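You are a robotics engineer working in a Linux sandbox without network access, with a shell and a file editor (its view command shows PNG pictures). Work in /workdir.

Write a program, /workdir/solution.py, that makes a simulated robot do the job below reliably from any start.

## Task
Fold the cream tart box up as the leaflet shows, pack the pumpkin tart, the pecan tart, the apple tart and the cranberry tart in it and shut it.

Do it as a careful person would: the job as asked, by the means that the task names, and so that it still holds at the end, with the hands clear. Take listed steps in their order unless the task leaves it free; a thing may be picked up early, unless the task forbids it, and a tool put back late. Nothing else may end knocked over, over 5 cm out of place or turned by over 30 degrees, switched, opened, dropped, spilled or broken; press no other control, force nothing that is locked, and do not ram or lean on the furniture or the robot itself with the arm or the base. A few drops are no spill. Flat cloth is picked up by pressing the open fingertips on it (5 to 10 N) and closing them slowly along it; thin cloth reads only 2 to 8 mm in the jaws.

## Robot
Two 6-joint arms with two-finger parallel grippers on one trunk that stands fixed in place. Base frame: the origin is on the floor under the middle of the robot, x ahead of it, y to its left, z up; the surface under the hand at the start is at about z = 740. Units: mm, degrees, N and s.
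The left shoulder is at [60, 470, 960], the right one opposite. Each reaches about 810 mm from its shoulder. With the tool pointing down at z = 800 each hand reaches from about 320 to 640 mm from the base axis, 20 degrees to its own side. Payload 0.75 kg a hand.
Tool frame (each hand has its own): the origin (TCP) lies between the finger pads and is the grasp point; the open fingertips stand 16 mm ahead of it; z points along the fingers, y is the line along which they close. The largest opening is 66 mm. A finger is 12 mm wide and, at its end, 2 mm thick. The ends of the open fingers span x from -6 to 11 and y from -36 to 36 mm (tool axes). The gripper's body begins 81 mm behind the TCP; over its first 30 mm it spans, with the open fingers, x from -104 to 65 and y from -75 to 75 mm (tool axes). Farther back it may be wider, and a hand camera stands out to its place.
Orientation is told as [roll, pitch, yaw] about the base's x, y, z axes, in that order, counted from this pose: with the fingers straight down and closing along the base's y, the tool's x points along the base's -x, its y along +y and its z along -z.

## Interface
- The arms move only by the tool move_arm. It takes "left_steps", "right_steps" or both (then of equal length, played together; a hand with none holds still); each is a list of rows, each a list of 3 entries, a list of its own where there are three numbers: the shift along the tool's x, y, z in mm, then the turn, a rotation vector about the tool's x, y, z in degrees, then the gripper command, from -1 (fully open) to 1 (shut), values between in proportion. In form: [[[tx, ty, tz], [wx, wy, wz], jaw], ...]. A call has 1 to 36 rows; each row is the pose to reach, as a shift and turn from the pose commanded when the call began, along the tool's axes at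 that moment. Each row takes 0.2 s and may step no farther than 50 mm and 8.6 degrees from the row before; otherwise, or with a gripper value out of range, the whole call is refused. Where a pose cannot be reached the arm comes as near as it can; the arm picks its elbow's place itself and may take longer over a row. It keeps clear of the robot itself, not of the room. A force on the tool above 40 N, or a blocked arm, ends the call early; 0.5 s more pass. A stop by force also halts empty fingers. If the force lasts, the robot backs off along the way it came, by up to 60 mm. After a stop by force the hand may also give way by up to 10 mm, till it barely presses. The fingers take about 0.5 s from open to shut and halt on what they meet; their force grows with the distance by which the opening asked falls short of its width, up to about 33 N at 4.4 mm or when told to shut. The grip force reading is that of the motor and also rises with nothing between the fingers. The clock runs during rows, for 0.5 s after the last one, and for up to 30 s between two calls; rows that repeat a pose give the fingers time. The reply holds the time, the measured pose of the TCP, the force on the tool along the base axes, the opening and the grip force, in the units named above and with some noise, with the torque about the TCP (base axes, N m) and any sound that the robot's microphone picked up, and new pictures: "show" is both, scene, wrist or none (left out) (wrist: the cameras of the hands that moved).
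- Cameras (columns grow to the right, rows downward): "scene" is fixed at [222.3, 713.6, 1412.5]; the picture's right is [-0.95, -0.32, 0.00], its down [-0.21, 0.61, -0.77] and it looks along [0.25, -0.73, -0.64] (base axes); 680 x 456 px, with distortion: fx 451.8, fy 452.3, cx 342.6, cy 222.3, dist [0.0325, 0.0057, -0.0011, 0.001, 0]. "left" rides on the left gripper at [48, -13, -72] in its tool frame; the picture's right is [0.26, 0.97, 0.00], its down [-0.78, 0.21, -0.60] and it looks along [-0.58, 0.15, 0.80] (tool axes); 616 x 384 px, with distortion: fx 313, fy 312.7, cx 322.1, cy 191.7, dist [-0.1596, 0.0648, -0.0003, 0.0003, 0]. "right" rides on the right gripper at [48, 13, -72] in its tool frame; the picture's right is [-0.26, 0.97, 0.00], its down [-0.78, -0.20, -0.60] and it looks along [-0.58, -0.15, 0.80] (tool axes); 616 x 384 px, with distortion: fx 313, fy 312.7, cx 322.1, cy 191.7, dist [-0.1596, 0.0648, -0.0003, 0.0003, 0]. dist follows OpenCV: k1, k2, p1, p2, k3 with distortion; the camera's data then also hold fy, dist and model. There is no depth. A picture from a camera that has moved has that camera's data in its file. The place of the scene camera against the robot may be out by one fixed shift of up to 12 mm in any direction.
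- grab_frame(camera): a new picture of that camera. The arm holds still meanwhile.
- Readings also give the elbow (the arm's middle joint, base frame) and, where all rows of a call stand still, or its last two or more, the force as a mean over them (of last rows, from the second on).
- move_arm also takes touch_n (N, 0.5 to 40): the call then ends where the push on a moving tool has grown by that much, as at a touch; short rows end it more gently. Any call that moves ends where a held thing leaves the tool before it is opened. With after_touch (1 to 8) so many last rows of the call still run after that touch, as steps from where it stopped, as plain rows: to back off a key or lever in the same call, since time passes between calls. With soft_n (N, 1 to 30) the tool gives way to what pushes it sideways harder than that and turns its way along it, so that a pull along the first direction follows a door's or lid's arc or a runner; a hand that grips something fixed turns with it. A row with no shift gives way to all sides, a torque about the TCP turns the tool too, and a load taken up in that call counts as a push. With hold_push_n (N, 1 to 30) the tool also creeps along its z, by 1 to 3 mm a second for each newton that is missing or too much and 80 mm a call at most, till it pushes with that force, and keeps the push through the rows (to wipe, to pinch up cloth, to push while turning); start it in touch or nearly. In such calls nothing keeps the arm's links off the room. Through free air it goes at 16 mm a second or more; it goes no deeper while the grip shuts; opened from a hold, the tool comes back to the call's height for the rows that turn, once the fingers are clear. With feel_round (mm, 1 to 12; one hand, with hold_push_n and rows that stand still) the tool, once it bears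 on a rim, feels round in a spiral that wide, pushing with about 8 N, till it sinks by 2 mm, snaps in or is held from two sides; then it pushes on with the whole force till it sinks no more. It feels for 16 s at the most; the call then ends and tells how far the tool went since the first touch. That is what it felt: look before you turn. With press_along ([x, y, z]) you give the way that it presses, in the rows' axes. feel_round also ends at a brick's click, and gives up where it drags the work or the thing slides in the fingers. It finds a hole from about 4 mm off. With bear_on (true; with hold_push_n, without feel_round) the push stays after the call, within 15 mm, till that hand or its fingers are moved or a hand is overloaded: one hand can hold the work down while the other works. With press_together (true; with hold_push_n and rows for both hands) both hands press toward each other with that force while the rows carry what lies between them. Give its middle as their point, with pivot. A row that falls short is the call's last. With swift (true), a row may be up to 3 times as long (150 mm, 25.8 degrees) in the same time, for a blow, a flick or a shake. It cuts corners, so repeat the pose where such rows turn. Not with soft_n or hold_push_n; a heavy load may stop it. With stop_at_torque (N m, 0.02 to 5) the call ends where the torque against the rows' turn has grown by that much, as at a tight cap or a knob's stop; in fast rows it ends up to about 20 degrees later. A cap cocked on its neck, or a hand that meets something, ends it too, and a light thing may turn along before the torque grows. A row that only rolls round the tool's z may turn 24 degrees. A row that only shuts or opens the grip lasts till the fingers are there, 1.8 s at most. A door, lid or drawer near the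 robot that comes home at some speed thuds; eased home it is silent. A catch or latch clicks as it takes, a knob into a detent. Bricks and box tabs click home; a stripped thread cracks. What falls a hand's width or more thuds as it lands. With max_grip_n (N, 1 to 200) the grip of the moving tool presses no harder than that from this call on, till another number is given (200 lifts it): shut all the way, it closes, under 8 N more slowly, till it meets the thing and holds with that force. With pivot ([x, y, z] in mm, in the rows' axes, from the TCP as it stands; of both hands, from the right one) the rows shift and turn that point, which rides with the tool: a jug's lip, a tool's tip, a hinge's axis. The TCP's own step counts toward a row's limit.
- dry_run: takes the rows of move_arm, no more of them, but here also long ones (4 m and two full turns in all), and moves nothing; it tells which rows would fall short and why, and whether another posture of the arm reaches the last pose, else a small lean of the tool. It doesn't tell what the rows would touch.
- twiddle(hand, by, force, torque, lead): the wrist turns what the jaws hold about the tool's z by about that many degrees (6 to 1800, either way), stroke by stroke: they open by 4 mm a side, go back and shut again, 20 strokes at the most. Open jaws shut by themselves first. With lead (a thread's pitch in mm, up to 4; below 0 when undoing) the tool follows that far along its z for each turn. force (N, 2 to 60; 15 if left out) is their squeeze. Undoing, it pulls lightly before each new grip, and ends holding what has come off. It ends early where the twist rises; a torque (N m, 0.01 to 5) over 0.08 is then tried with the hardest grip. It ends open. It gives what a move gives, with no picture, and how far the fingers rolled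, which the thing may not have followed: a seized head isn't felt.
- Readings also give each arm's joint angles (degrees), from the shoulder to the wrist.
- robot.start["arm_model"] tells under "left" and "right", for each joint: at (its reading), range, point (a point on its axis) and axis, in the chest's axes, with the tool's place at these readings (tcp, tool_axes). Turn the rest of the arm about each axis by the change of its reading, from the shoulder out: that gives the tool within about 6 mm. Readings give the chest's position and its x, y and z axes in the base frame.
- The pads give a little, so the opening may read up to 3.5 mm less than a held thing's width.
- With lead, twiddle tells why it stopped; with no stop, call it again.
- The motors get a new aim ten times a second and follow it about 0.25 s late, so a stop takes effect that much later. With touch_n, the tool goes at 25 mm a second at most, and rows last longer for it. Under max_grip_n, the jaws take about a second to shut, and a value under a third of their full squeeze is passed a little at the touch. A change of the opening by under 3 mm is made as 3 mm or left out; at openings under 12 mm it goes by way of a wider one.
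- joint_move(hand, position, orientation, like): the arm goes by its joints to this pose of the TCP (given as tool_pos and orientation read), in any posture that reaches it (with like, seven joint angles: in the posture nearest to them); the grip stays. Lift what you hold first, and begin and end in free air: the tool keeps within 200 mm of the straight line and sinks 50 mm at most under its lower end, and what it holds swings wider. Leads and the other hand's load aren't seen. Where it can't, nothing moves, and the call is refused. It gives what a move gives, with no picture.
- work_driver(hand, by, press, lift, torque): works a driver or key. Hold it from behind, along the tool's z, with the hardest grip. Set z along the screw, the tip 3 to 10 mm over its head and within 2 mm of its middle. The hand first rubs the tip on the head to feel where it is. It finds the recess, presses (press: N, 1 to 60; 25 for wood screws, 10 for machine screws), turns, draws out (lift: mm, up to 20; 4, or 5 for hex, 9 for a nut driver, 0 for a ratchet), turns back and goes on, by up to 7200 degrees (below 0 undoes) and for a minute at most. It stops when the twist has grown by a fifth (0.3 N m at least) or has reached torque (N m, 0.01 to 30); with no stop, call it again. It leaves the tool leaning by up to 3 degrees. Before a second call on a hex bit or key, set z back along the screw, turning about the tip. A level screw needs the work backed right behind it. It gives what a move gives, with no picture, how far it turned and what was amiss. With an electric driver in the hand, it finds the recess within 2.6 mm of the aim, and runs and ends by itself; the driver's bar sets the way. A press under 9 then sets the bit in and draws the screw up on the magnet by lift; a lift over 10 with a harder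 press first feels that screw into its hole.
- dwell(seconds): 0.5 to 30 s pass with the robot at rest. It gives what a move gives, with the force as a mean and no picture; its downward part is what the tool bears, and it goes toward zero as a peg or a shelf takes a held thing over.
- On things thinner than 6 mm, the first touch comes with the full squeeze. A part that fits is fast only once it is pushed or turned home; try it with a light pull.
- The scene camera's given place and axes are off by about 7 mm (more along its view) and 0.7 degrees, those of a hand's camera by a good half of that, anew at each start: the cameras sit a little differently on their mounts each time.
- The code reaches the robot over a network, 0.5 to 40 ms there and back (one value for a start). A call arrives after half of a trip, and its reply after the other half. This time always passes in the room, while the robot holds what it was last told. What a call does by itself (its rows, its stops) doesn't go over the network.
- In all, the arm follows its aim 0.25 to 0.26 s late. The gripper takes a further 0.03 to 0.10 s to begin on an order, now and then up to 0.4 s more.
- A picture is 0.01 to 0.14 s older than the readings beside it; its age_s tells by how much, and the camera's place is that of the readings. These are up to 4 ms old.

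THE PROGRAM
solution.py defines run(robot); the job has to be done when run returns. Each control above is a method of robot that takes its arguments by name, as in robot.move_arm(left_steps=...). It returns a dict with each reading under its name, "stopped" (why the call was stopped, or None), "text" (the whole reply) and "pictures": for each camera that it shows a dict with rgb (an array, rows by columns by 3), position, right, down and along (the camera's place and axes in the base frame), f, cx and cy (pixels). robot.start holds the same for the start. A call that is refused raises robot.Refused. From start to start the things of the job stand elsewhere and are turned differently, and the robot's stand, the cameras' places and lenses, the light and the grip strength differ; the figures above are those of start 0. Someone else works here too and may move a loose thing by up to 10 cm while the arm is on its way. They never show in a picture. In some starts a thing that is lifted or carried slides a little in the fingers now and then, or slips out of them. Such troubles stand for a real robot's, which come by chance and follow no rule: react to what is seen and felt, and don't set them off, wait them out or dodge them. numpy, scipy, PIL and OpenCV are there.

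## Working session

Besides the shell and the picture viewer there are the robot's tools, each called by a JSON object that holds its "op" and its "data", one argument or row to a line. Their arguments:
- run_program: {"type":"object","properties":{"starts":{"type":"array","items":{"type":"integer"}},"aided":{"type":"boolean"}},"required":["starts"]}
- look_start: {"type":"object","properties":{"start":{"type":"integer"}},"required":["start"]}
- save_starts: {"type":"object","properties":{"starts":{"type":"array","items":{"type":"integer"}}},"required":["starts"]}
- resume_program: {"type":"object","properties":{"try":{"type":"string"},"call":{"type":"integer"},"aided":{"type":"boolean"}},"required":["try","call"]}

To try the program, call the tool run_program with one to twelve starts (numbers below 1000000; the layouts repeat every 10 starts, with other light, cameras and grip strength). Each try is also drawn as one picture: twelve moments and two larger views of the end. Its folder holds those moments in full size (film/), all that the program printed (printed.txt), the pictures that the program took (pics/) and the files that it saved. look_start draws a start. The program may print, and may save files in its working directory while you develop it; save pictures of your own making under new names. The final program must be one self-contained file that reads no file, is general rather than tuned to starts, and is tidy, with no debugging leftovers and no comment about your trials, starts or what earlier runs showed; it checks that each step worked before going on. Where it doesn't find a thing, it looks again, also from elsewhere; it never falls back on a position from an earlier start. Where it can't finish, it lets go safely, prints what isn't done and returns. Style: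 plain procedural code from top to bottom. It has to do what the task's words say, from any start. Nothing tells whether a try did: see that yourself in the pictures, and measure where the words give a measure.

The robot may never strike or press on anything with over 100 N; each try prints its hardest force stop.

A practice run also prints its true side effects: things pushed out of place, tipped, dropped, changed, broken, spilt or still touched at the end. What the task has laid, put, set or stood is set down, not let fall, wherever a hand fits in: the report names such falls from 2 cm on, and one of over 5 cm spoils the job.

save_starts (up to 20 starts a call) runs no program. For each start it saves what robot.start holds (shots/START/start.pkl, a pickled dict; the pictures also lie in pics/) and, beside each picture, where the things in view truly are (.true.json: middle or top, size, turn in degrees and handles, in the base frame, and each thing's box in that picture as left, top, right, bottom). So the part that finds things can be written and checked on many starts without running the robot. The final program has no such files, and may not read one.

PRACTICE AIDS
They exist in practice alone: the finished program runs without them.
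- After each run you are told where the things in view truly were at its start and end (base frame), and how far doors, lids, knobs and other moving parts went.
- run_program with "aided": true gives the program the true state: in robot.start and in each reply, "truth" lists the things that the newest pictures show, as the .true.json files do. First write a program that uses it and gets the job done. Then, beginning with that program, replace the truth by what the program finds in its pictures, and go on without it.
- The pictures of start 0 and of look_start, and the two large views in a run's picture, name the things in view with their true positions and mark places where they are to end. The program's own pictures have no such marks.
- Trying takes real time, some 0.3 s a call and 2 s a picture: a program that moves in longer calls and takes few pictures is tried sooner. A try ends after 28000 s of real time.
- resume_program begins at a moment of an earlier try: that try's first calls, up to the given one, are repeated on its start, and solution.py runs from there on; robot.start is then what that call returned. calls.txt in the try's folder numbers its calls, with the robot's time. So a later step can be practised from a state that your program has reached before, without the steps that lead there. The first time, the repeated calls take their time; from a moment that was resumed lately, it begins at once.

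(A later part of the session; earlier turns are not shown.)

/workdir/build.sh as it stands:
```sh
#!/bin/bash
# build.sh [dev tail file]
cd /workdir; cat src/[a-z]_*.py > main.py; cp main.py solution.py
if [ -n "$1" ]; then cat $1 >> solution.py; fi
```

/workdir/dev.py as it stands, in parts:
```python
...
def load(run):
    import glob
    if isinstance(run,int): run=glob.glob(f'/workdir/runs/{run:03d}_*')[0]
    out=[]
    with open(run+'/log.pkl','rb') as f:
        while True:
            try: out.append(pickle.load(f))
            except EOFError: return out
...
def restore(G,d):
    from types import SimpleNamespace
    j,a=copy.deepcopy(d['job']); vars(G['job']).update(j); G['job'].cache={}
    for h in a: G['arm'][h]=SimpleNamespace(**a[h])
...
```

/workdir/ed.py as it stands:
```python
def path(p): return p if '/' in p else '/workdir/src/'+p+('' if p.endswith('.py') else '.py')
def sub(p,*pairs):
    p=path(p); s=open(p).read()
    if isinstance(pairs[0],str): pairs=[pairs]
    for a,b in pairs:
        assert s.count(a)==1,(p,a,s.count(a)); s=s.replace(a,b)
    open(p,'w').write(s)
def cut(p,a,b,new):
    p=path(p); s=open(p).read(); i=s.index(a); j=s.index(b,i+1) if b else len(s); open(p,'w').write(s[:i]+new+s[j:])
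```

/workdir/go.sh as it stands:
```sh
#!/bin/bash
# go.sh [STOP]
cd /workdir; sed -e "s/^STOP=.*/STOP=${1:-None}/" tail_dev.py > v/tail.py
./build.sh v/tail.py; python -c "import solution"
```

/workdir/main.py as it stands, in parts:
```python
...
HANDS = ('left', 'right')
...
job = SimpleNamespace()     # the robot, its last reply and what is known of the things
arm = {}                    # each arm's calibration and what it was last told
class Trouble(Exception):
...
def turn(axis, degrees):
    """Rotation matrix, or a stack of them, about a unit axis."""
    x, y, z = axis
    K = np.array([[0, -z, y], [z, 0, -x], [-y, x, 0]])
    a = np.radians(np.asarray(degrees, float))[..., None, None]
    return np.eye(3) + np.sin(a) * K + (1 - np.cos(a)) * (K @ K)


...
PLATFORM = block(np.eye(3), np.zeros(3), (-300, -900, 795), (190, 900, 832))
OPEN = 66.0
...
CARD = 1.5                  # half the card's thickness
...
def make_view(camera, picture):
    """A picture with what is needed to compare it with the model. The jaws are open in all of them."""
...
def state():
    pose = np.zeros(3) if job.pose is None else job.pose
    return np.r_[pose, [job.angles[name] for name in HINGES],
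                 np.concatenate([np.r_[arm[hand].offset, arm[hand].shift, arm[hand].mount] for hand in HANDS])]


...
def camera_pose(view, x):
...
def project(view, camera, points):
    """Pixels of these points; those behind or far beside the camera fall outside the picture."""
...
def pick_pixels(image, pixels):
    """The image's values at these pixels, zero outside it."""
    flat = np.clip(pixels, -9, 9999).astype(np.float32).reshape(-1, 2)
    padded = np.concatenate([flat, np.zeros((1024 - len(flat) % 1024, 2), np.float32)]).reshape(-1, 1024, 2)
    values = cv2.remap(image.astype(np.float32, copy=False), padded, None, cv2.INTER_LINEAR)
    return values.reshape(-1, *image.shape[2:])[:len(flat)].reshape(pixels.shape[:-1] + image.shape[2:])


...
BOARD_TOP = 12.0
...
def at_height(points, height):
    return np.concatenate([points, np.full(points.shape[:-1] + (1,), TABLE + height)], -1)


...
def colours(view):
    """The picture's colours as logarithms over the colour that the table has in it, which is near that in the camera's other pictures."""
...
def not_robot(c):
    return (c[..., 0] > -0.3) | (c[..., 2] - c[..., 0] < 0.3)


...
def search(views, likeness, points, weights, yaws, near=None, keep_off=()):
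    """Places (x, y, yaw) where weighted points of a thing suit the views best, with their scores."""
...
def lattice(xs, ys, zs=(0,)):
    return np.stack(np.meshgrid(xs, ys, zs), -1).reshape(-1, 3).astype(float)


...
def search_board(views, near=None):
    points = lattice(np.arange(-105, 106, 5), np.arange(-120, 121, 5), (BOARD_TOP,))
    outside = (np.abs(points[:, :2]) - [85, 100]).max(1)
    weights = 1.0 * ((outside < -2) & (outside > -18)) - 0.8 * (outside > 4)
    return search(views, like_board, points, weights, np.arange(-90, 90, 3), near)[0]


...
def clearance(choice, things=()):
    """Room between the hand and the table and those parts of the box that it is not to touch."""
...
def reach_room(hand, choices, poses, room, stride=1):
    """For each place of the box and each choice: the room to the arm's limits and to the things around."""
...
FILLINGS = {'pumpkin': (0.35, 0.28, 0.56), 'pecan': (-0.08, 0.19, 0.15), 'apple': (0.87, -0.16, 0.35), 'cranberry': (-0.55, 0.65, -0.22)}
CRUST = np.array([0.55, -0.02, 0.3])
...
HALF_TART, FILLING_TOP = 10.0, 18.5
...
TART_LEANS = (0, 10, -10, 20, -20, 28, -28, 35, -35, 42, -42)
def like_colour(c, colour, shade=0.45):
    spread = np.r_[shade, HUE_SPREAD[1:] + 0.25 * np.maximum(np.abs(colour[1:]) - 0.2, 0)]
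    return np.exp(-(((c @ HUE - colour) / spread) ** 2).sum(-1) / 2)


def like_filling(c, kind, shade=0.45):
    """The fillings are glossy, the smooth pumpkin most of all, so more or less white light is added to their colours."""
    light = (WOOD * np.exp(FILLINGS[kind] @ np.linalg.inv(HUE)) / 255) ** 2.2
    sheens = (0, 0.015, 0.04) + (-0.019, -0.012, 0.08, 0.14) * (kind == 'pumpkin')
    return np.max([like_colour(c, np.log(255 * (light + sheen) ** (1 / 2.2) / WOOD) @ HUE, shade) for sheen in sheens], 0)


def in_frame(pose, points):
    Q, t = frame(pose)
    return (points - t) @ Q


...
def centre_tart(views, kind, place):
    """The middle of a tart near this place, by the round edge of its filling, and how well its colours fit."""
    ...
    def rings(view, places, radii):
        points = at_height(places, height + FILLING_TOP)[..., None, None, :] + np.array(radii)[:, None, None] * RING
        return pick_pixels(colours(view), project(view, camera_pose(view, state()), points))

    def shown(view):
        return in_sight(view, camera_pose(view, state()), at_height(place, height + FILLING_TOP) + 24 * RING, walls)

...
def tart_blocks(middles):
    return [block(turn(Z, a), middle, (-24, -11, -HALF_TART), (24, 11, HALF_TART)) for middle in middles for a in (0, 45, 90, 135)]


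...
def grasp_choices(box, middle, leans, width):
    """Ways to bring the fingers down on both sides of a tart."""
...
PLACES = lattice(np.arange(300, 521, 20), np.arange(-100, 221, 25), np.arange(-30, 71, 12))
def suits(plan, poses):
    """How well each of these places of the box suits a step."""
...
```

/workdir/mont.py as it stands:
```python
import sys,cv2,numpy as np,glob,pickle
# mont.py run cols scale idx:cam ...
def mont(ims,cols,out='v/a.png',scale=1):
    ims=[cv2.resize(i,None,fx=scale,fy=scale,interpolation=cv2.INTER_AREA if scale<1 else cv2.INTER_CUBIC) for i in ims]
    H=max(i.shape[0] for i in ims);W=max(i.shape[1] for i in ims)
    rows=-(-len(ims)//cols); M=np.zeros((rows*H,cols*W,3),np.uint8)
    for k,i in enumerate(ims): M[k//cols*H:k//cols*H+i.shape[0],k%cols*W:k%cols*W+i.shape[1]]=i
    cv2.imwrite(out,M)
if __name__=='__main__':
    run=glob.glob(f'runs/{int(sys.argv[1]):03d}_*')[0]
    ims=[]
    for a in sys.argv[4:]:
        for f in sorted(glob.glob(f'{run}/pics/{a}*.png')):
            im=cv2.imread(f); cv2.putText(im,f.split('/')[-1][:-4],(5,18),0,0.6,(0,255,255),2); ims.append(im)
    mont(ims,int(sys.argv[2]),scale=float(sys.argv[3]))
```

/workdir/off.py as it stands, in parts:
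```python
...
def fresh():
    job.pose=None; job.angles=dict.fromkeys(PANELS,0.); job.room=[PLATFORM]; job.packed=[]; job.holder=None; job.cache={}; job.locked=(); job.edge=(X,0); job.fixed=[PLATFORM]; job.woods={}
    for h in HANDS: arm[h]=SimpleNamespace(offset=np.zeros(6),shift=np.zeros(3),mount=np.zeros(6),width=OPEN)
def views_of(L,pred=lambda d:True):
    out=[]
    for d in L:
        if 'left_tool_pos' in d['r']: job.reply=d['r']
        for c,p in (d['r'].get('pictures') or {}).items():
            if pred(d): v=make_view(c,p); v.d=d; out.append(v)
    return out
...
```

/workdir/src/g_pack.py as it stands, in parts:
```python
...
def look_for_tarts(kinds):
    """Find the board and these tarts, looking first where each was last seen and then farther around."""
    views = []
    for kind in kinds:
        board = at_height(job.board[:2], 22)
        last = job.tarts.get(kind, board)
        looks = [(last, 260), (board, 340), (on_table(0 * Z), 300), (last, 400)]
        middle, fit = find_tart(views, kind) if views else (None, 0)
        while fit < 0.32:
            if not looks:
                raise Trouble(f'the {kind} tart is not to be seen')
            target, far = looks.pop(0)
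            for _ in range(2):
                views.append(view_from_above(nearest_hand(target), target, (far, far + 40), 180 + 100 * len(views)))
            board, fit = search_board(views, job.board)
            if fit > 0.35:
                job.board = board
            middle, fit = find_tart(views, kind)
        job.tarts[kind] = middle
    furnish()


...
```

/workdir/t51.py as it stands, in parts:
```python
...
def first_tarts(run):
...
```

```bash
cd /workdir && head -5 runs/096_start108/out.txt | cut -c1-330; cat > t61.py <<'E'
from off import *
import sys
np.set_printoptions(precision=1,suppress=True,linewidth=200)
for run,tag in [(r,'step15') for r in sys.argv[1:]]:
    fresh(); L=dev.load(glob.glob(f'runs/{run}*')[0])
    dev.restore(vars(M),[d for d in L if d['tag']=='surveyed'][0]); dev.restore(vars(M),[d for d in L if d['tag']==tag][0]); job.reply=[d['r'] for d in L if 'left_tool_pos' in d['r']][-1]
    print(run,job.pose,{k:v[:2] for k,v in job.tarts.items()},[arm[h].shift for h in HANDS])
    for kind in FILLINGS:
        middles={name:in_frame(job.pose,m) for name,m in job.tarts.items()}
        ch=grasp_choices(SimpleNamespace(blocks={}),middles.pop(kind),TART_LEANS,OPEN)
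        cl=np.array([clearance(c,tart_blocks(middles.values())) for c in ch])
        for h in HANDS:
            r=reach_room(h,ch,job.pose[None],job.fixed)[0][0]; r0=reach_room(h,ch,job.pose[None],[PLATFORM])[0][0]
            ok=np.minimum(r,cl); i=ok.argmax()
            if r0.max()>0: print('  ',kind,h,'reach',(r0>0).sum(),'w/ leaflet',(r>0).sum(),'clear too',(ok>0).sum(),'best %.1f'%ok[i],'room %.1f'%r[i],'clear %.1f'%cl[i],ch[i].lean,ch[i].heading,'| reachable leans',sorted({abs(c.lean) for c,x in zip(ch,r) if x>0}))
E
python t61.py 096_start108 096_start106 096_start105 091_start88
```

```text
   tarts pumpkin [-188.7 -193.3] err [1.5 0.  0. ] pecan [-225.7 -271.2] err [2.3 1.  0. ] apple [ -97.8 -277.8] err [ 42.5 -11.5   0. ] cranberry [-139.6 -313.4] err [2.3 0.3 0. ] n 81
variant 1
0 lift the left side n 81 t 130
  > lift the left side top None
   drag [425.4 154.4  67.5] [370.  125.   67.5] n 81
096_start108 [347.   64.5  18. ] {'pumpkin': array([531.5, -94. ]), 'pecan': array([ 589.3, -158. ]), 'apple': array([644.5, -42.5]), 'cranberry': array([661.3, -94.7])} [array([ 2.6,  0.4, -0.9]), array([-2.1, -0.6, -0.3])]
   pumpkin right reach 143 w/ leaflet 143 clear too 143 best 18.0 room 18.0 clear 18.0 10 0 | reachable leans [10, 20, 28, 35, 42]
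   pecan right reach 131 w/ leaflet 131 clear too 131 best 18.0 room 18.0 clear 18.0 -10 180 | reachable leans [10, 20, 28, 35, 42]
   apple right reach 2 w/ leaflet 2 clear too 0 best -16.9 room -12.5 clear -16.9 -42 220 | reachable leans [42]
   cranberry right reach 12 w/ leaflet 12 clear too 1 best 0.9 room 0.9 clear 13.3 -42 220 | reachable leans [35, 42]
096_start106 [367.   12.2  18.2] {'pumpkin': array([ 526.5, -131.3]), 'pecan': array([ 595.5, -184.7]), 'apple': array([587. , -56.7]), 'cranberry': array([ 655.3, -109.5])} [array([ 3.2,  0.3, -0. ]), array([-2.8, -0.3, -0.4])]
   pumpkin right reach 219 w/ leaflet 219 clear too 219 best 18.0 room 18.0 clear 18.0 0 130 | reachable leans [0, 10, 20, 28, 35, 42]
   pecan right reach 136 w/ leaflet 136 clear too 136 best 18.0 room 18.0 clear 18.0 10 0 | reachable leans [10, 20, 28, 35, 42]
   apple right reach 47 w/ leaflet 47 clear too 47 best 18.0 room 18.0 clear 18.0 28 10 | reachable leans [28, 35, 42]
   cranberry right reach 24 w/ leaflet 24 clear too 21 best 14.3 room 18.0 clear 14.3 -42 210 | reachable leans [35, 42]
096_start105 [342.6  70.3   6. ] {'pumpkin': array([513.8, -86.5]), 'pecan': array([ 578. , -144.4]), 'apple': array([577.8, -15.3]), 'cranberry': array([642.2, -72.7])} [array([-3.9,  0.7,  0. ]), array([ 3.5, -0.8,  0. ])]
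   pumpkin left reach 7 w/ leaflet 7 clear too 7 best 8.2 room 8.2 clear 18.0 -42 130 | reachable leans [42]
   pumpkin right reach 205 w/ leaflet 205 clear too 205 best 18.0 room 18.0 clear 18.0 10 0 | reachable leans [0, 10, 20, 28, 35, 42]
   pecan right reach 145 w/ leaflet 145 clear too 145 best 18.0 room 18.0 clear 18.0 10 10 | reachable leans [10, 20, 28, 35, 42]
   apple left reach 10 w/ leaflet 10 clear too 10 best 14.6 room 14.6 clear 18.0 -42 140 | reachable leans [35, 42]
   apple right reach 36 w/ leaflet 36 clear too 36 best 18.0 room 18.0 clear 18.0 35 20 | reachable leans [28, 35, 42]
   cranberry right reach 20 w/ leaflet 20 clear too 18 best 14.5 room 18.0 clear 14.5 -42 220 | reachable leans [35, 42]Traceback (most recent call last):
  File "/workdir/t61.py", line 6, in <module>
    dev.restore(vars(M),[d for d in L if d['tag']=='surveyed'][0]); dev.restore(vars(M),[d for d in L if d['tag']==tag][0]); job.reply=[d['r'] for d in L if 'left_tool_pos' in d['r']][-1]
                                                                                        ~~~~~~~~~~~~~~~~~~~~~~~~~~~~~~~^^^
IndexError: list index out of range
```

```bash
cd /workdir && sed -n '/^12 /,/^14 /p' runs/096_start106/out.txt | cut -c1-170; sed -n '/^15 /,/^16 /p' runs/096_start106/out.txt | cut -c1-170; echo; sed -n '/^23 /,$p' runs/096_start102/out.txt | cut -c1-170; echo; for d in runs/096*; do sed -n '/^12 /,/^13 /p' $d/out.txt | grep "hold\|look" | tail -3 | sed 's/\[[^]]*\]//g' | tr -d '\n' | tr -s ' ' | cut -c1-200; echo; done
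```

```text
12 crease the wall top n 507 t 952
  > crease the wall top top None
   carry [358.5 162.    4.3] [360.  50.   6.] n 507
   look 2 [361.4  48.5   6. ] err [ 0.3 -0.4  0.1]  n 525
   hand right cost 0.0 clear 18 posture 0 n 525
      hold [-0.6  1.1  0. ] FW 11 WT 130 IW 8 RFE 103 n 546
      hold [-0.6  1.1  0. ] WT 59 IW 7 n 550
   look 2 [360.6  51.3   6.1] err [-0.5  0.4  0.3] FW 25/24 WT 61/64 n 564
13 roll the inner wall in and lock it n 564 t 1048
  > roll the inner wall in and lock it top None
   hand right cost 0.0 clear 16 posture 0 n 564
      rolled [-1.  -1.8  0.8] FW 89 WT 98 IW 61 n 585
      clicks 0 n 597
      rolled [-0.  -1.8  0.8] FW 89 WT 98 IW 61 n 605
      clicks 0 n 617
      rolled [-0.  -1.8  0.8] FW 89 WT 97 IW 62 n 625
      clicks 0 n 637
   look 4 [360.4  49.5   7. ] err [0.3 0.7 0.1] FW 53/52 WT 82/71 IW 32/45! n 658
  > crease the wall top top None
   carry [360.4  49.5   7. ] [360.  25.  18.] n 658
   look 2 [361.   22.6  17.8] err [-0.  -0.2 -0.1] IW 32/45! n 677
   hand right cost 0.0 clear 18 posture 0 n 677
      hold [-0.8 -0.3  0.1] FW -0 WT 133 IW 18 n 697
      hold [-0.8 -0.3  0.1] FW 43 WT 61 IW 8 n 701
   look 2 [361.1  23.2  17.9] err [ 0.1 -0.7  0. ] FW 25/23 WT 70/68 IW 20/24 n 715
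  > roll the inner wall in and lock it top None
   hand right cost 0.0 clear 18 posture 0 n 715
      rolled [-0.3  1.1 -0.1] FW 89 WT 88 IW 74 LBE 85 n 735
      clicks 0 n 747
      rolled [-0.3  2.1 -0.1] FW 89 WT 96 IW 63 LBE 83 RBE 85 n 755
      clicks 2 n 767
   look 4 [360.6  27.5  18.1] err [-0.5  1.7  0.2] FW 90/90 WT 87/80 IW 91/99 LFE 84/90! LBE 85/83 RFE 95/90! RBE 85/84 n 788
14 lift the lid flap n 788 t 1399
15 fold the back wall n 817 t 1452
  > fold the left back ear top 125
   carry [367.   12.2  18.2] [380.   0.   6.] n 817
   look 2 [382.4  -4.2   6. ] err [1.4 0.  0.1]  n 834
   hand left cost 4.0 clear 18 posture 0 n 834
      hold [-0.2 -0.5  0.1] WT 80 IW 99 LBE 134 n 850
   look 2 [381.1  -3.2   5.8] err [ 0.1  1.  -0.1] LBE 91/91 n 862
  > fold the back wall top None
   hand left cost 0.0 clear 18 posture 1 n 862
      hold [ 0.2 -0.2  0.3] BW 90 n 879
   look 2 [381.1  -4.5   6. ] err [ 0.1 -0.3  0.1] BW 41/41 L 13/14 RBE 90/90 n 892
16 fold the left lid wing n 892 t 1588

23 shut the lid n 887 t 1568
  > shut the lid top None
   hand right cost 4.0 clear 15 posture 0 n 887
      hold [ 1.9 -2.8  0.6] WT 95 IW 85 BW 86 L 24 n 900
      held up [-2.  0.  0.] False
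      held up [-2. -1. -0.] False
      held up [-5. -4.  1.] False
      held up [-3. -1. -0.] False
      held up [-2.  1. -0.] False
      held up [2. 3. 4.] False
      held up [4. 4. 9.] True
Trying to shut the lid: the lid jams.
   look 3 [384.7 -52.6  -6.1] err [0.7 1.7 0.2] BW 44/44 L 19/18 n 929
  > shut the lid top None
   hand right cost 0.0 clear 9 posture 1 n 929
      hold [ 3.4 -2.4 -0. ] WT 95 IW 84 BW 84 L 28 n 942
      held up [-1.  0. -1.] False
      held up [-2. -2.  0.] False
      held up [-5. -4.  1.] False
      held up [-3. -1. -1.] False
      held up [-2. -1. -2.] False
      held up [-3. -1. -0.] False
      held up [-3. -1. -1.] False
      hold [ 3.4 -5.4 -0. ] WT 95 IW 84 BW 90 L 92 LF 89 n 966
   look 5 [383.6 -56.6  -6.5] err [-0.5  0.8 -0.2] BW 92/88! L 92/92 LF 74/87! LBE 86/90! LLW 82/91! RBE 85/90! n 992
24 press the lid home n 992 t 1742
DONE clicks 2
calls 993 robot s 1747.9 real s 3221 cpu 399 20:17:07

 hold FW -0 WT 126 IW 19 n 508 hold FW 43 WT 61 IW 10 n 512 look 2 err FW 20/17 WT 53/64 n 524

 hold FW -0 WT 146 IW 1 RFE 110 n 516 hold FW 41 WT 66 IW 4 n 520 look 2 err FW 26/23 WT 72/70 IW 2/7 RS 90/90 n 532

 hold FW -0 WT 135 IW 14 RFE 110 n 516 hold FW 43 WT 60 IW 9 n 520 look 2 err FW 20/19 WT 65/65 IW 21/23 n 534

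 hold FW -0 WT 136 RFE 111 n 464 hold FW 45 WT 60 n 468 look 2 err FW 25/23 WT 66/65 n 482

 hold FW -0 WT 127 n 492 hold WT 52 IW 9 n 496 look 2 err FW 25/23 WT 65/62 IW 12/17 n 511

 hold FW -0 WT 127 n 543 hold WT 57 IW 11 n 547 look 2 err FW 23/22 WT 63/62 n 559

 hold FW 11 WT 130 IW 8 RFE 103 n 546 hold WT 59 IW 7 n 550 look 2 err FW 25/24 WT 61/64 n 564

 hold FW -0 WT 113 RFE 108 n 546 hold FW 43 WT 55 IW 14 n 550 look 3 err FW 18/16 WT 53/57 IW 33/32 n 567

 hold FW -0 WT 129 n 583 hold WT 57 IW 8 n 587 look 2 err FW 25/23 WT 68/66 n 599

 hold FW -0 WT 99 IW 48 n 511 hold FW 49 WT 43 IW 20 n 515 look 2 err FW 20/18 WT 65/53! IW 21/37! n 529
```

```bash
cd /workdir && cat > t62.py <<'E'
from t51 import *
V,T=first_tarts(glob.glob(f'runs/{sys.argv[1]}*')[0]); print(len(V)); job.board=search_board(V[:2],job.board)[0]
kind=sys.argv[2]
disc = lattice(np.arange(-33, 34, 3), np.arange(-33, 34, 3)); radius=np.hypot(*disc[:, :2].T)
weights = 3.0 * ((radius > 6) & (radius < 18)) - ((radius > 24) & (radius < 33))
for height in (FILLING_TOP + BOARD_TOP, FILLING_TOP + CARD):
    for pose,s in search(V[:2], lambda c: (2 * like_filling(c, kind) - 0.8) * not_robot(c), disc + height * Z, weights, [0]):
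        print(height,pose,'%.2f'%s,centre_tart(V[:2],kind,pose[:2]))
c=np.array(T[kind+' tart']['centre'][:2],float); print('truth',c,centre_tart(V[:2],kind,c))
ims=[]
for v in V[:2]:
    g=lattice(np.arange(-130,130,.65),np.arange(-130,130,.65)); P=project(v,camera_pose(v,state()),at_height(job.board[:2],BOARD_TOP+FILLING_TOP)+g.reshape(400,400,3))
    l=like_filling(pick_pixels(colours(v),P),kind); l2=like_colour(pick_pixels(colours(v),P),CRUST)
    ims.append(np.hstack([pick_pixels(v.rgb,P)[...,::-1].astype(np.uint8)]+[cv2.cvtColor((x*255).astype(np.uint8),cv2.COLOR_GRAY2BGR) for x in (l,l2)]))
cv2.imwrite('v/a.png',np.vstack(ims))
E
python t62.py 096_start108 apple; grep -h "tarts pumpkin.*pecan" runs/096*/out.txt | grep -o "err \[[^]]*\]" | paste - - - - 
```

```text
4
30.5 [ 636. -136.    0.] 0.34 (array([ 631.3 , -142.25,  762.  ]), np.float64(0.2211778819893694))
30.5 [648. -34.   0.] 0.34 (array([644. , -43.3, 762. ]), np.float64(0.29788395275366114))
30.5 [606. -82.   0.] 0.33 (array([613.05, -87.3 , 762.  ]), np.float64(0.20830296759941025))
20.0 [492. -94.   0.] 0.34 (array([ 500.25, -101.3 ,  762.  ]), np.float64(0.14423883714272875))
20.0 [ 642. -136.    0.] 0.34 (array([ 631.3 , -142.25,  762.  ]), np.float64(0.2211778819893694))
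20.0 [612. -82.   0.] 0.33 (array([613.05, -87.3 , 762.  ]), np.float64(0.20830296759941025))
truth [602. -31.] (array([602.7 , -29.45, 762.  ]), np.float64(0.12010980178329968))
err [7.1 1.  0. ]	err [ 7.7 -0.4  0. ]	err [8. 0. 0.]	err [ 9.3 -1.   0. ]
err [-1.4 -2.   0. ]	err [-3.3 -4.   0. ]	err [-2.  -5.8  0. ]	err [-3.5 -5.1  0. ]
err [-4.1 -9.1  0. ]	err [-5.6 -9.1  0. ]	err [ -4.2 -11.1   0. ]	err [ -4.7 -11.2   0. ]
err [4.8 2.3 0. ]	err [2.8 1.7 0. ]	err [3.  1.8 0. ]	err [4.2 2.2 0. ]
err [-3.3  1.8  0. ]	err [-1.3  1.3  0. ]	err [-1.   0.6  0. ]	err [-0.9  0.6  0. ]
err [-1.9  1.2  0. ]	err [-2.2  2.8  0. ]	err [-1.9  1.8  0. ]	err [-1.6  0.6  0. ]
err [3.8 4.5 0. ]	err [5.  4.6 0. ]	err [2.8 4.7 0. ]	err [4.2 5.3 0. ]
err [0.5 1.7 0. ]	err [1.5 0.3 0. ]	err [2.  0.3 0. ]	err [ 2.3 -0.5  0. ]
err [ 1.7 -4.2  0. ]	err [-0.6 -4.   0. ]	err [-0.5 -5.8  0. ]	err [-0.3 -4.9  0. ]
err [1.5 0.  0. ]	err [2.3 1.  0. ]	err [ 42.5 -11.5   0. ]	err [2.3 0.3 0. ]
err [-0.8  1.4  0. ]	err [-0.5  0.4  0. ]	err [0.2 1.2 0. ]	err [0.3 0.9 0. ]
```

View /workdir/v/a.png

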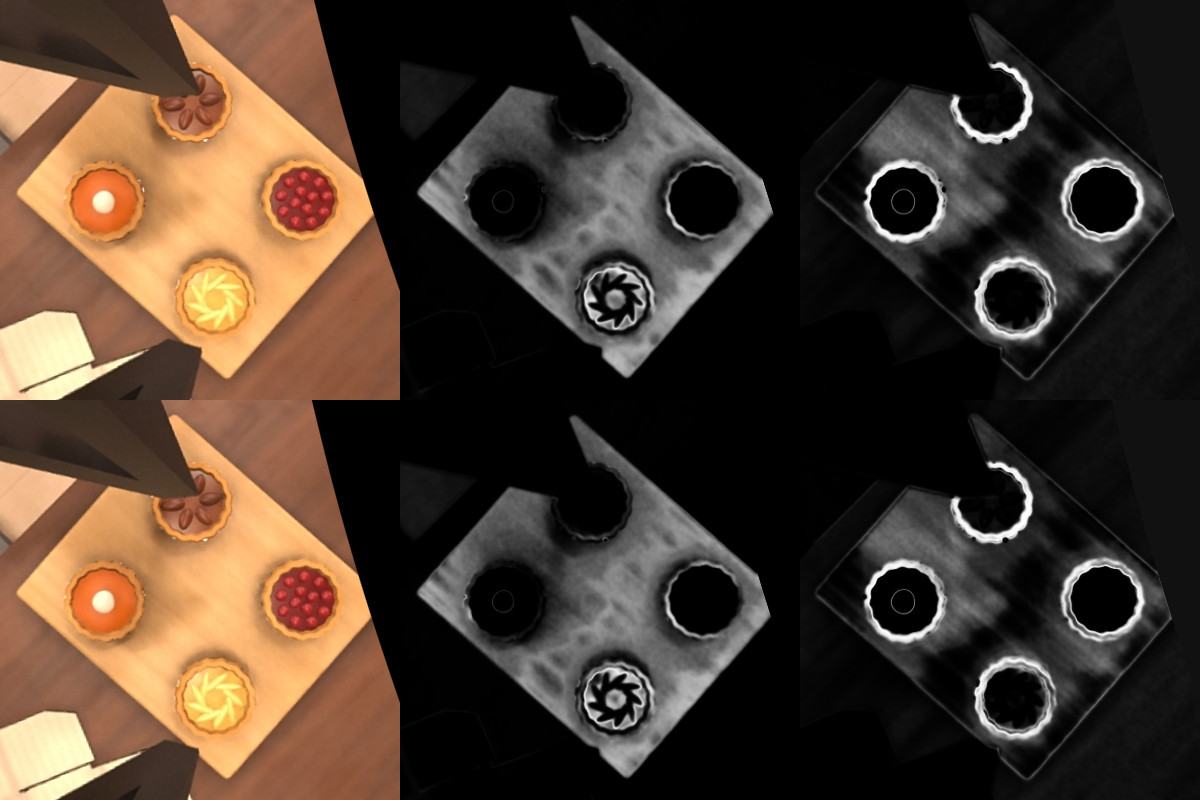

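```bash
cd /workdir && cp -r src v/src_096 && cat > v/e1.py <<'E'
import sys; sys.path.insert(0,'/workdir')
from ed import sub,cut
sub('d_find',("""        view.colours = (logs - table).astype(np.float32)
""","""        view.colours = c = (logs - table).astype(np.float32)
        c[..., 0] = np.where(view.rgb[..., 0] > 248, np.maximum(c[..., 0], c[..., 1] - 0.1), c[..., 0])     # overexposed red
"""),("def search(views, likeness, points, weights, yaws, near=None, keep_off=()):","def search(views, likeness, points, weights, yaws, near=None, keep_off=(), count=3):"),
("""    found = []
    for _ in range(3):""","""    found = []
    for _ in range(count):"""))
cut('g_pack','    seen, fits = np.array([shown(view)','def rim_shows','''    seen, ring, fillings = np.array([shown(view) for view in views]), 0, dict.fromkeys(FILLINGS, 0)
    for view, part in zip(views, seen):
        if part.any():
            inside, crust = rings(view, place, (9, 12, 15))[:, part], rings(view, place, (22, 23.5))[:, part]
            inside = inside + CRUST[0] - np.median(crust[..., 1])       # as if it were lit as usual
            ring += (like_colour(crust, CRUST).max(0) - like_colour(inside, CRUST, 0.2).mean(0)).sum()
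            fillings = {name: fit + like_filling(inside, name, 0.28).mean(0).sum() for name, fit in fillings.items()}
    right = seen.any(0).mean() > 0.6 and max(fillings, key=fillings.get) == kind
    return at_height(place, height + HALF_TART), ring / seen.sum() if right else 0


def find_tart(views, kind):
    """Rings of crust and patches of this filling are tried."""
    disc = lattice(np.arange(-33, 34, 3), np.arange(-33, 34, 3))
    radius, found = np.hypot(*disc[:, :2].T), []
    inside, outside = (radius > 6) & (radius < 17), (radius > 28) & (radius < 34)
    signs = ((lambda c: like_colour(c, CRUST), 3.0 * (np.abs(radius - 23) < 3) - 1.5 * (inside | outside), 6),
             (lambda c: like_filling(c, kind), 3.0 * inside - 1.5 * outside, 2))
    for height, (like, weights, count) in itertools.product((BOARD_TOP, CARD), signs):
        for pose, _ in search(views, lambda c: (2 * like(c) - 0.8) * not_robot(c), disc + (height + FILLING_TOP) * Z, weights, [0], count=count):
            found.append(centre_tart(views, kind, pose[:2]))
    return max(found, key=lambda f: f[1])


''')
sub('g_pack',("and how well its colours fit.","and how plainly a ring of crust with that filling shows."))
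sub('i_place',("""        loss = (step.scores() if places is PLACES else suits(step.nominal(), places)) - step.scores().max()
""","""        try:
            loss = (step.scores() if places is PLACES else suits(step.nominal(), places)) - step.scores().max()
        except Trouble:     # that is for the step itself to deal with
            break
"""))
E
python v/e1.py; ./go.sh; cat > t63.py <<'E'
from off import *
import sys
np.set_printoptions(precision=1,suppress=True,linewidth=200)
# every tart look of a run: true fit, best false fit, place error
for run in [r for p in sys.argv[1:] for r in sorted(glob.glob(f'runs/{p}*'))]:
    fresh(); L=dev.load(run); I=[i for i,d in enumerate(L) if d['call']=='mark' and d['tag']=='tarts']; out=[]; t0=time.process_time()
    if not I: continue
    dev.restore(vars(M),L[I[0]]); job.woods={}
    for v in views_of(L[:I[0]])[3:]: colours(v)
    woods=job.woods; first=[d for d in L if d['tag']=='surveyed']
    if not first: continue
    gauge=first[0]['job'][0]['gauge']; g0,g1=gauge
    for i in I:
        dev.restore(vars(M),L[i]); job.woods=woods; V=[]; T=dict(L[i]['things']); kinds=job.asked
        for e in L[i+1:]:
            if e['tag']!='tarts' or e['call']=='mark': break
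            if 'left_tool_pos' in e['r']: job.reply=e['r']
            for c,p in (e['r'].get('pictures') or {}).items(): v=make_view(c,p); v.d=e; V.append(v)
            for t in e['r'].get('truth') or []: T[t['name']]=t
        V=V[:2]
        if i==I[0]: job.board=search_board(V,job.board)[0]
        for kind in kinds:
            if kind+' tart' not in T: continue
            c=np.array([*T[kind+' tart']['centre'][:2],0.]); c=(turn(Z,g1[2]-g0[2])@((c-g0)*[1,1,0]))[:2]+g1[:2]
            got=[]; ct=M.centre_tart
            M.centre_tart=lambda *a:(got.append(ct(*a)),got[-1])[1]
            m,fit=M.find_tart(V,kind); M.centre_tart=ct
            false=max([f for p,f in got if np.linalg.norm(p[:2]-c)>12],default=0); e=np.linalg.norm(m[:2]-c)
            out.append(f"{kind[:2]} {fit*100:.0f}/{false*100:.0f}"+(f'!{e:.0f}' if e>5 else ''))
    print(run[5:],'R%.0f'%np.exp(np.median(woods['right'],0))[0],' '.join(out),'cpu %.0f'%(time.process_time()-t0),flush=True)
E
(timeout 560 python t63.py 096_start10{8,0,1,2,3} > v/o1.txt 2>&1 &) ; timeout 560 python t63.py 096_start10{4,5,6,7,9} > v/o2.txt 2>&1; sleep 5; cat v/o1.txt v/o2.txt
```

```text
096_start108 R142 pu 87/0 pe 88/3 ap 67/17 cr 85/0 cpu 3
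096_start100 R114 pu 85/4 pe 95/0 ap 87/25 cr 93/0 pu 78/6 pe 79/19 ap 81/37 cr 83/18 cpu 6
096_start101 R107 pu 85/0 pe 96/0 ap 82/26 cr 94/0 pu 83/1 pe 74/0 ap 92/35 cr 79/4 cpu 6
096_start102 R107 pu 88/2!5 pe 97/2!6 ap 90/28!5 cr 93/0!5 pu 64/0 pe 72/5 ap 77/37 cr 81/0 cpu 6
096_start103 R89 pu 84/0 pe 89/0 ap 84/20 cr 87/0 pu 77/3 pe 71/0 ap 64/35 cr 73/13 cpu 6
096_start104 R123 pu 79/0 pe 90/3!5 ap 84/22 cr 94/0!5 pu 81/0 pe 77/2 pu 83/3 pe 78/0 ap 80/32 cr 0/0!306 ap 76/29 cr 78/22 cpu 9
096_start105 R122 pu 84/1 pe 94/0 ap 89/23 cr 92/0 pu 78/12 pe 86/12 ap 53/31 cr 81/1 cpu 6
096_start106 R77 pu 65/25 pe 74/6 ap 72/24 cr 87/0 pu 72/0 pe 87/0 ap 52/22 cr 86/0 cpu 6
096_start107 R109 pu 89/6 pe 91/0 ap 86/20 cr 90/0 pu 79/4 pe 70/12 ap 76/37 cr 75/13 cpu 6
096_start109 R134 pu 81/0 pe 96/0 ap 83/19 cr 95/0 pu 82/3 pe 80/0 ap 81/35 cr 72/0 cpu 6
```

```bash
cd /workdir && python - <<'E'
from ed import sub
sub('g_pack',("seen, ring, fillings = np.array([shown(view) for view in views]), 0,","seen, ring, fillings = np.array([shown(view) for view in views]), [],"),
("ring += (like_colour(crust, CRUST).max(0) - like_colour(inside, CRUST, 0.2).mean(0)).sum()","ring.extend(like_colour(crust, CRUST).max(0) - like_colour(inside, CRUST, 0.2).mean(0))"),
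("ring / seen.sum() if right else 0","np.percentile(ring, 35) if right else 0"))
E
./go.sh; (timeout 560 python t63.py 096 090 > v/o1.txt 2>&1 &) ; timeout 560 python t63.py 091 089 > v/o2.txt 2>&1; sleep 15; cat v/o1.txt v/o2.txt | sed 's/cpu.*//; s/start//'
```

```text
096_100 R114 pu 85/0 pe 95/0 ap 87/2 cr 93/0 pu 77/0 pe 72/0 ap 81/1 cr 81/0 
096_101 R107 pu 86/0 pe 95/0 ap 86/2 cr 94/0 pu 84/0 pe 65/0 ap 90/0 cr 78/0 
096_102 R107 pu 86/0!5 pe 96/0!6 ap 90/8!5 cr 93/0!5 pu 45/0 pe 63/0 ap 71/0 cr 80/0 
096_103 R89 pu 81/0 pe 87/0 ap 82/4 cr 87/0 pu 76/0 pe 72/0 ap 50/0 cr 72/0 
096_104 R123 pu 83/0 pe 91/1!5 ap 84/3 cr 94/0!5 pu 81/0 pe 69/0 pu 84/0 pe 73/0 ap 78/0 cr 0/0!306 ap 68/0 cr 81/0 
096_105 R122 pu 84/0 pe 93/0 ap 88/6 cr 90/0 pu 77/0 pe 87/0 ap 30/1 cr 78/0 
096_106 R77 pu 60/0 pe 66/0 ap 74/5 cr 90/0 pu 68/0 pe 87/0 ap 41/8 cr 83/0 
096_107 R109 pu 87/0 pe 89/0 ap 87/3 cr 90/0 pu 76/0 pe 59/0 ap 75/1 cr 67/0 
096_108 R142 pu 85/0 pe 95/1 ap 57/8 cr 81/0 
096_109 R134 pu 79/0 pe 95/0 ap 81/5 cr 95/0 pu 83/0 pe 75/0 ap 81/0 cr 69/0 
090_60 R106 pu 80/0 pe 94/1 ap 83/1 cr 96/0 pu 70/0 pe 47/0 ap 51/0 cr 64/0 
090_61 R111 pu 81/0 pe 96/0 ap 80/3 cr 91/0 pu 81/0 pe 75/0 ap 64/1 cr 75/0 
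090_62 R114 pu 86/0 pe 96/0!6 ap 88/3 cr 92/0 pu 78/0 pe 72/0 ap 79/0 cr 81/0 
090_63 R101 pu 85/0 pe 95/0 ap 86/4 cr 93/0 pu 86/0 pe 75/5 ap 79/1 cr 73/0 
090_64 R131 pu 77/0 pe 94/0 ap 74/3 cr 77/0!5 pu 81/0 pe 67/0 ap 75/0 cr 70/0 
090_65 R98 pu 73/0 pe 92/0 ap 87/7 cr 94/0 pu 73/0 pe 58/0 pu 76/0 pe 91/0 ap 87/3 cr 0/0!110 ap 38/0 cr 83/0 
090_66 R101 pu 57/0 pe 65/0 ap 75/1 cr 90/0 pu 81/0 pe 90/0 ap 11/11!106 cr 90/0 pu 63/0 pe 87/0 ap 76/9 cr 93/0 pu 81/0 pe 91/0 ap 47/0 cr 80/0 
090_67 R119 pu 89/0 pe 93/0 ap 77/2 cr 88/0 pu 87/0 pe 91/0 ap 83/7 cr 93/0 pu 85/0 pe 85/0 ap 82/0 cr 77/0 
090_68 R98 pu 75/0 pe 89/0 ap 83/7 cr 93/0!5 pu 40/0 pe 50/0 ap 51/0 cr 65/0 
090_69 R105 pu 85/0 pe 92/0 ap 65/5 cr 83/0 pu 86/0 pe 75/0 ap 70/1 cr 77/0 
090_73 R106 pu 88/0 pe 94/0 ap 85/6 cr 95/0 pu 78/0 pe 81/0 ap 70/0 cr 74/0 
091_60 R103 pu 80/0 pe 95/0 ap 85/1 cr 96/0 pu 70/0 pe 50/0 ap 71/0 cr 71/0 
091_63 R101 pu 86/0 pe 95/0 ap 84/6 cr 95/0 pu 74/0 pe 72/0 ap 57/2 cr 64/0 
091_81 R113 pu 88/0 pe 93/0 ap 87/2 cr 95/0 pu 82/0 pe 83/0 ap 84/2 cr 83/0 
091_82 R100 pu 86/0 pe 89/0 ap 80/3 cr 92/0 
091_84 R120 pu 86/0 pe 93/0 ap 67/3 cr 89/0 
091_85 R112 pu 83/0 pe 96/0 ap 89/11 cr 93/0 pu 78/0 pe 67/5 ap 39/0 pu 81/0 pe 90/0 ap 88/0 cr 94/0 cr 73/0 
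091_87 R94 pu 84/2 pe 91/0 ap 89/8 cr 95/0 
091_88 R91 pu 60/0 pe 71/0 ap 67/4 cr 88/0 
091_89 R124 pu 87/0 pe 93/0 ap 86/1 cr 93/0 pu 81/0 pe 69/0 ap 71/0 cr 76/0 
091_90 R106 pu 84/0 pe 94/0 ap 68/3 cr 88/0 
091_93 R98 pu 88/0 pe 93/0 ap 85/4 cr 90/0 
089_40 R86 pu 85/0 pe 84/0 ap 83/2 cr 90/0 pu 78/0 pe 59/3 ap 46/0 cr 73/0 
089_41 R121 pu 88/0 pe 96/0 ap 87/3 cr 96/0 pu 77/0 pe 82/0 ap 88/3 cr 83/0 
089_42 R95 pu 65/0 pe 58/0 ap 86/4 cr 89/0 pu 76/0 pe 62/0 ap 58/0 cr 70/0 
089_43 R119 pu 90/3 pe 93/0 ap 85/5 cr 92/0 
089_44 R137 pu 68/0 pe 88/1 ap 76/1 cr 78/0 pu 84/0 pe 96/0 ap 75/7 cr 88/0 pu 83/0 pe 74/0 ap 68/4 cr 80/0 
089_45 R116 pu 86/0 pe 97/0 ap 92/8 cr 95/0 pu 81/0 pe 80/0 ap 56/0 cr 94/0 
089_46 R110 pu 67/0 pe 80/0 ap 73/3 cr 91/0 pu 78/0 pe 92/0 pu 81/0 pe 90/0 ap 82/11 cr 0/0!84 ap 52/0 cr 86/0 
089_47 R101 pu 86/0 pe 95/0 ap 88/6 cr 96/0 pu 89/0 pe 92/0 ap 88/9 cr 95/0 pu 81/0 pe 49/0 ap 77/0 cr 70/0 
089_48 R123 pu 77/0 pe 96/1 ap 79/9 cr 95/0 
089_49 R122 pu 86/0 pe 95/0 ap 87/2 cr 91/0 
089_56 R102 pu 62/0 pe 71/0 ap 72/5 cr 89/0 pu 75/0 pe 83/0 pu 78/0 pe 91/0 ap 83/8 cr 0/0!102 ap 44/0 cr 79/0 
089_58 R99 pu 85/0 pe 90/0 ap 82/4 cr 95/0 
```

```bash
cd /workdir && sed -i 's/while fit < 0.32:/while fit < 0.22:/' src/g_pack.py && ./go.sh && for d in runs/096*; do echo -n "${d:14} "; sed -n '/^13 /,/^14 /p' $d/out.txt | grep "rolled\|clicks" | sed 's/\[[^]]*\]//g; s/n [0-9]*$//; s/rolled//' | tr -d '\n' | tr -s ' ' | cut -c1-250; echo; done; cat m.py; python c.py 096_start106 566 600 | cut -c1-170
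```

```text
100  FW 89 WT 97 IW 63 clicks 2 

101  FW 89 WT 90 IW 72 clicks 2 

102  FW 89 WT 82 IW 84 clicks 2 

103  FW 89 WT 97 IW 62 clicks 0 FW 89 WT 74 IW 96 clicks 2 

104  FW 89 WT 98 IW 61 RFE 90 clicks 0 FW 89 WT 98 IW 62 RFE 90 clicks 0 FW 89 WT 90 IW 73 RFE 90 clicks 2 

105  FW 89 WT 98 IW 61 clicks 0 FW 89 WT 97 IW 62 clicks 2 

106  FW 89 WT 98 IW 61 clicks 0 FW 89 WT 98 IW 61 clicks 0 FW 89 WT 97 IW 62 clicks 0 FW 89 WT 88 IW 74 LBE 85 clicks 0 FW 89 WT 96 IW 63 LBE 83 RBE 85 clicks 2 

107  FW 89 WT 81 IW 86 clicks 2 

108  FW 89 WT 96 IW 64 clicks 0 FW 89 WT 97 IW 62 clicks 2 

109  FW 89 WT 90 IW 72 RFE 90 clicks 2 

import sys,cv2,glob,numpy as np,dev
from mont import mont
# m.py run cols scale [call numbers | tags]
run=glob.glob(f'runs/{sys.argv[1]}*')[0]; cols=int(sys.argv[2]); scale=float(sys.argv[3]); rest=sys.argv[4:]; ims=[]
for d in dev.load(run):
    for c,p in (d['r'].get('pictures') or {}).items():
        if not rest or str(d['n']) in rest or d['tag'] in rest or any('-' in x and int(x.split('-')[0])<=d['n']<=int(x.split('-')[1]) for x in rest):
            im=np.ascontiguousarray(p['rgb'][...,::-1]); cv2.putText(im,f"{d['n']} {c} {d['tag']}",(5,22),0,.8,(0,255,255),2); ims.append(im)
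mont(ims,cols,scale=scale); print(len(ims))
566 joint l 0 p 352 100 841 o 40 2 -176 F -2 1 2 w 65.5 
568 photo left ('359 52 741', 6.0)
569 move_ l 4 p 350 102 770 o 39 2 -176 F -1 3 1 w 0.0 
570 move_ l 7 p 350 103 754 o 39 2 -176 F 0 2 19 w 0.0 
572 photo right ('356 51 741', 6.0)
573 move_ r 1 p 376 -59 888 o 15 4 1 F 3 4 -1 w 65.9 
574 move_ r 8 p 377 -60 771 o 14 3 0 F 0 -0 2 w 65.9 
575 move_ r 15 p 375 -20 820 o 45 5 2 F 0 -5 4 w 65.9 
576 move_ r 5 p 377 -36 808 o 45 5 2 F 5 1 -3 w 23.8 
577 move_ r 7 p 376 -35 802 o 45 4 2 F -2 -6 11 w 23.8 
578 move_ r 6 p 370 -29 793 o 26 5 1 F -5 -5 3 w 32.9 
579 move_ r 2 p 370 -24 788 o 21 4 1 F 0 -3 3 w 37.4 
580 move_ r 2 p 371 -25 785 o 15 4 1 F -4 -4 5 w 33.1 
581 move_ r 3 p 371 -24 782 o 8 3 0 F -4 -3 6 w 29.6 
582 move_ r 2 p 370 -27 779 o 2 3 0 F -2 -3 -0 w 20.3 stopped in row 2 (right hand): the held thing left the tool; the commanded pose is now the measured one
583 move_ l 1 p 350 103 754 o 39 2 -176 F -4 7 27 w 0.0 
584 move_ r 1 p 371 -27 778 o 2 3 1 F -2 -4 10 w 20.7 
585 photo scene ('357 51 741', 7.0)
586 move_ r 3 p 371 -27 778 o 2 3 1 F -1 -3 13 w 19.8 
587 move_ r 4 p 372 -28 779 o 8 3 1 F 4 4 0 w 19.2 
588 move_ r 4 p 372 -30 780 o 13 3 1 F 4 4 -4 w 18.6 
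589 move_ r 3 p 373 -31 780 o 17 3 1 F 5 5 -0 w 18.4 
590 move_ r 5 p 372 -30 781 o 10 3 1 F -5 -7 8 w 18.1 
591 move_ r 5 p 371 -28 781 o 3 3 1 F -5 -8 8 w 18.2 
592 move_ r 5 p 371 -26 780 o -5 2 1 F -7 -11 9 w 20.3 
593 move_ r 5 p 372 -28 781 o 3 2 1 F 2 1 4 w 18.2 
594 move_ r 5 p 372 -30 782 o 10 3 1 F 3 3 2 w 17.7 
595 move_ r 5 p 372 -28 782 o 3 3 1 F -6 -9 10 w 17.9 
596 move_ r 1 p 372 -28 782 o 3 3 1 F -6 -10 10 w 17.9 
597 move_ r 3 p 370 -28 777 o 3 3 1 F -2 -2 2 w 35.0 
598 move_ r 17 p 378 -35 808 o 46 5 2 F 6 2 -3 w 23.9 
599 move_ r 7 p 376 -37 795 o 45 5 2 F 0 -3 4 w 23.2 
600 move_ r 6 p 369 -30 788 o 26 5 1 F -4 -4 2 w 31.2 
```

```bash
cd /workdir && cat src/h_shut.py; python -m pyflakes main.py 2>&1 | head; awk 'length>150' main.py | wc -l; grep -n "print(" main.py | cut -c1-150; python - <<'E'
import re,collections
s=open('main.py').read()
for n in re.findall(r'^def (\w+)',s,re.M)+re.findall(r'^([A-Z_]+) =',s,re.M):
    if len(re.findall(r'\b'+n+r'\b',s))<2: print('unused',n)
E
```

```text
# ---------------------------------------------------------------- shutting the lid

def on_outside(box, name, y, off=0.0):
    R, t = box.places[name]
    return t + R @ [0, y, -CARD - off]


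def over_corner(box, hinge, low, high, along, flip, touches, force=NO_FORCE):
    """A waypoint with one fingertip on each of two points."""
    R = astride(hinge, np.degrees(np.arctan2((high - low)[2], (low - high) @ hinge[1])), along, flip)
    return spot((low + high) / 2 - R @ fingertip(0, 0), R, min(np.linalg.norm(high - low), OPEN), box, touches, force)


def shut_from_behind(angles, along, flip):
    """The shut fingers swing the lid up and let it back; now there is room to open them and push lower down.

    The wings pass the ears only with the back wall upright, so one finger stays on it while the other tips the lid over.
    """
    hinge, start, way = hinge_frame(shape(angles), 'back wall'), np.array([angles['back wall'], angles['lid']]), []
    R = astride(hinge, 66, along, flip)
    # hinge angles, the upper fingertip's distance from the lid's hinge, opening, push
    stages = ((start - [4, 2], 185, 0, 0), (start - [4, 2], 130, 0, 0), (start + [12, 5], 130, 0, 0), ((60, 28), 130, 0, 0),
              ((82, 30), 130, 0, 1), ((62, 24), 130, 0, 0), ((45, 14), 125, 0, 0), ((45, 14), 80, 63, 0), ((45, 14), 48, 63, 0),
              ((62, 18), 48, 63, 1), ((76, 21), 48, 63, 2), ((86, 26), 48, 63, 4))
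    for bends, reach, width, push in stages:
        now = shape(angles, zip(LID, bends))
        p = touching(now, 'lid', (0, 134 + min(reach, 130)), R, width, -flip)
        way.append(spot(p + max(0, reach - 130) * now.places['lid'][0][:, 1], R, width, now, LID, -push * Y))
    for lid, forward, down in ((33, 7, 2), (45, 8, 3), (53, 6, 3), (59, 2, 4), (68, 1, 4)):
        now = shape(angles, zip(LID, (90, lid)))
        wall, top = on_outside(now, 'back wall', 117), on_outside(now, 'lid', 182)
        way.append(over_corner(now, hinge, wall, top, along, flip, LID, -forward * Y - down * Z))
    p, R, width, *_ = way[-1]
    return way + [spot(p - 45 * R[:, 2], R, width, now, LID)]


def shut_from_the_front(angles, along, flip, lean):
    """A finger's flank presses the front wall to the table; then the fingers take the lid's corner, tuck the flap in and press the lid down."""
    def box(lid, flap):
        return shape(angles, zip(LID, (88, lid, flap)))

    hinge, flap, touches = hinge_frame(shape(angles), 'front wall'), min(angles['lid flap'], 88), FRONT + LID
    way = [on_front_wall(box(59, flap), along, flip, by, press)
           for by, press in (([0, -40, 55], 0), (12 * Z, 0), (0, 27), ([0, -6, 12], 0), ([0, -55, 25], 0), ([0, -55, 80], 0))]
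    # the lid's and the flap's angles, the outer finger's place on the flap, and the fingers' gaps to flap and lid
    for lid, bend, reach, off, above in ((60, flap, 32, 10, 12), (70, flap, 32, 10, 0), (70, flap, 32, 0, 0), (71, 90, 32, 0, 0),
                                         (72, 103, 32, 0, 0), (77, 100, 28, 0, 0), (81, 95, 20, 0, 0)):
        now = box(lid, bend)
        front, top = on_outside(now, 'lid flap', 286 + reach, off), on_outside(now, 'lid', 262, above)
        way.append(over_corner(now, hinge, front, top, along, flip, touches))
    R = astride(hinge, lean, along, flip)
    for lid in (81, 87, 94):
        way.append(spot(touching(box(lid, 90), 'lid', (0, 262), R, 52, -flip), R, 52, box(lid, 90), touches))
    return way + [raised(way[-1], 120)]


def plan_shut(angles, *_):
    front = [option(abs(along) / 6 + (lean - 15) / 5, shut_from_the_front(angles, along, flip, lean))
             for along, flip, lean in itertools.product(LEANS, FLIPS, (15, 28))]
    rear = [option(abs(along) / 6, shut_from_behind(angles, along, flip)) for along, flip in itertools.product(LEANS, FLIPS)]
    plan = task(front, rear, together=((slice(0, 3), slice(0, -1, 2)), (slice(2, None), slice(-3, None))))
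    plan.boxes = [shape(angles), plan.boxes[-1]]
    return plan


def held_up(hand, height):
    """Whether the hand has stayed well off its aim, or this much above it."""
    off = measured(hand)[0] - arm[hand].p
    return np.linalg.norm(off[:2]) > 22 or off[2] > height


def shut(chosen):
    front, rear, near, far = chosen.way, chosen.help, chosen.hand, OTHER[chosen.hand]
    hover(far, rear, chosen.help_posture)
    job.holder = far
    hover(near, front, chosen.posture)
    glance(near)
    for hand in HANDS:
        grip(hand, 0)
    go(near, front[:2], step=20)
    go(near, slack(front[2:3]) + front[2:3], step=5, newtons=7)
    go(far, rear[:2], step=20)
    go(far, rear[2:5], step=14)
    wait(2)
    go(far, rear[5:9], step=14)
    for k in range(9, len(rear) - 2):
        go(far, [rear[k]], step=6, degrees=3, newtons=2)
        if held_up(far, 10 if k < len(rear) - 4 else 4.5):
            go(far, slack(rear[k - 1:5:-1] + rear[1::-1]), step=10)
            raise Trouble('the lid jams')
    go(near, slack(front[2:4]), step=6, newtons=7)
    go(near, front[4:6], step=15)
    go(far, rear[-2:-1], step=6, degrees=3)
    for point in front[6:-1]:
        go(near, [point], step=5, degrees=3)
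    move(near, [(None, None, None, -10 * Z)], rest=2)
    wait(3)
    go(far, rear[-1:], step=12)
    move(near, [(None, None, None, NO_FORCE)])
    shift(near, 20 * Z, step=4)
    lift_off(near, 120)


def plan_press(angles, *_):
    hinge, now, choices = hinge_frame(shape(angles), 'front wall'), shape(angles, zip(LID, (89, 93))), []
    for out, along, flip in itertools.product((0, 15, -15, 30), LEANS, FLIPS):
        R = astride(hinge, out, along, flip)
        down = spot(standing(R, 0, 0, on_outside(now, 'lid', 262)), R, 0, now, PANELS)
        choices.append(option(abs(out) / 6 + abs(along) / 6, [raised(down, 130), down]))
    return task(choices)


def press(chosen):
    """Press the front of the lid down with the shut fingers and hold it there."""
    hand, (p, R, *_) = chosen.hand, chosen.way[-1]
    get_ready(chosen)
    go(hand, [(p + 45 * Z, R, 0, NO_FORCE)], step=20)
    go(hand, [(p, R, 0, NO_FORCE), (p, R, 0, -8 * Z)], step=5, rest=1)
    wait(15)
    go(hand, [(p + 20 * Z, R, 0, NO_FORCE)], step=3)
    lift_off(hand, 130)
python3.13: No module named pyflakes
2
2342:            print(f'Backing off: {trouble}.')
2379:        print(f'Trying to {step.words}: {trouble}.')
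2423:        print(f'Giving up: {trouble}. Not done: ' + '; '.join(step.words for step in steps) + '.')
2426:        print('The box is folded, packed and shut.')
2431:            print(f'The {hand} arm stays where it is: {trouble}.')
```

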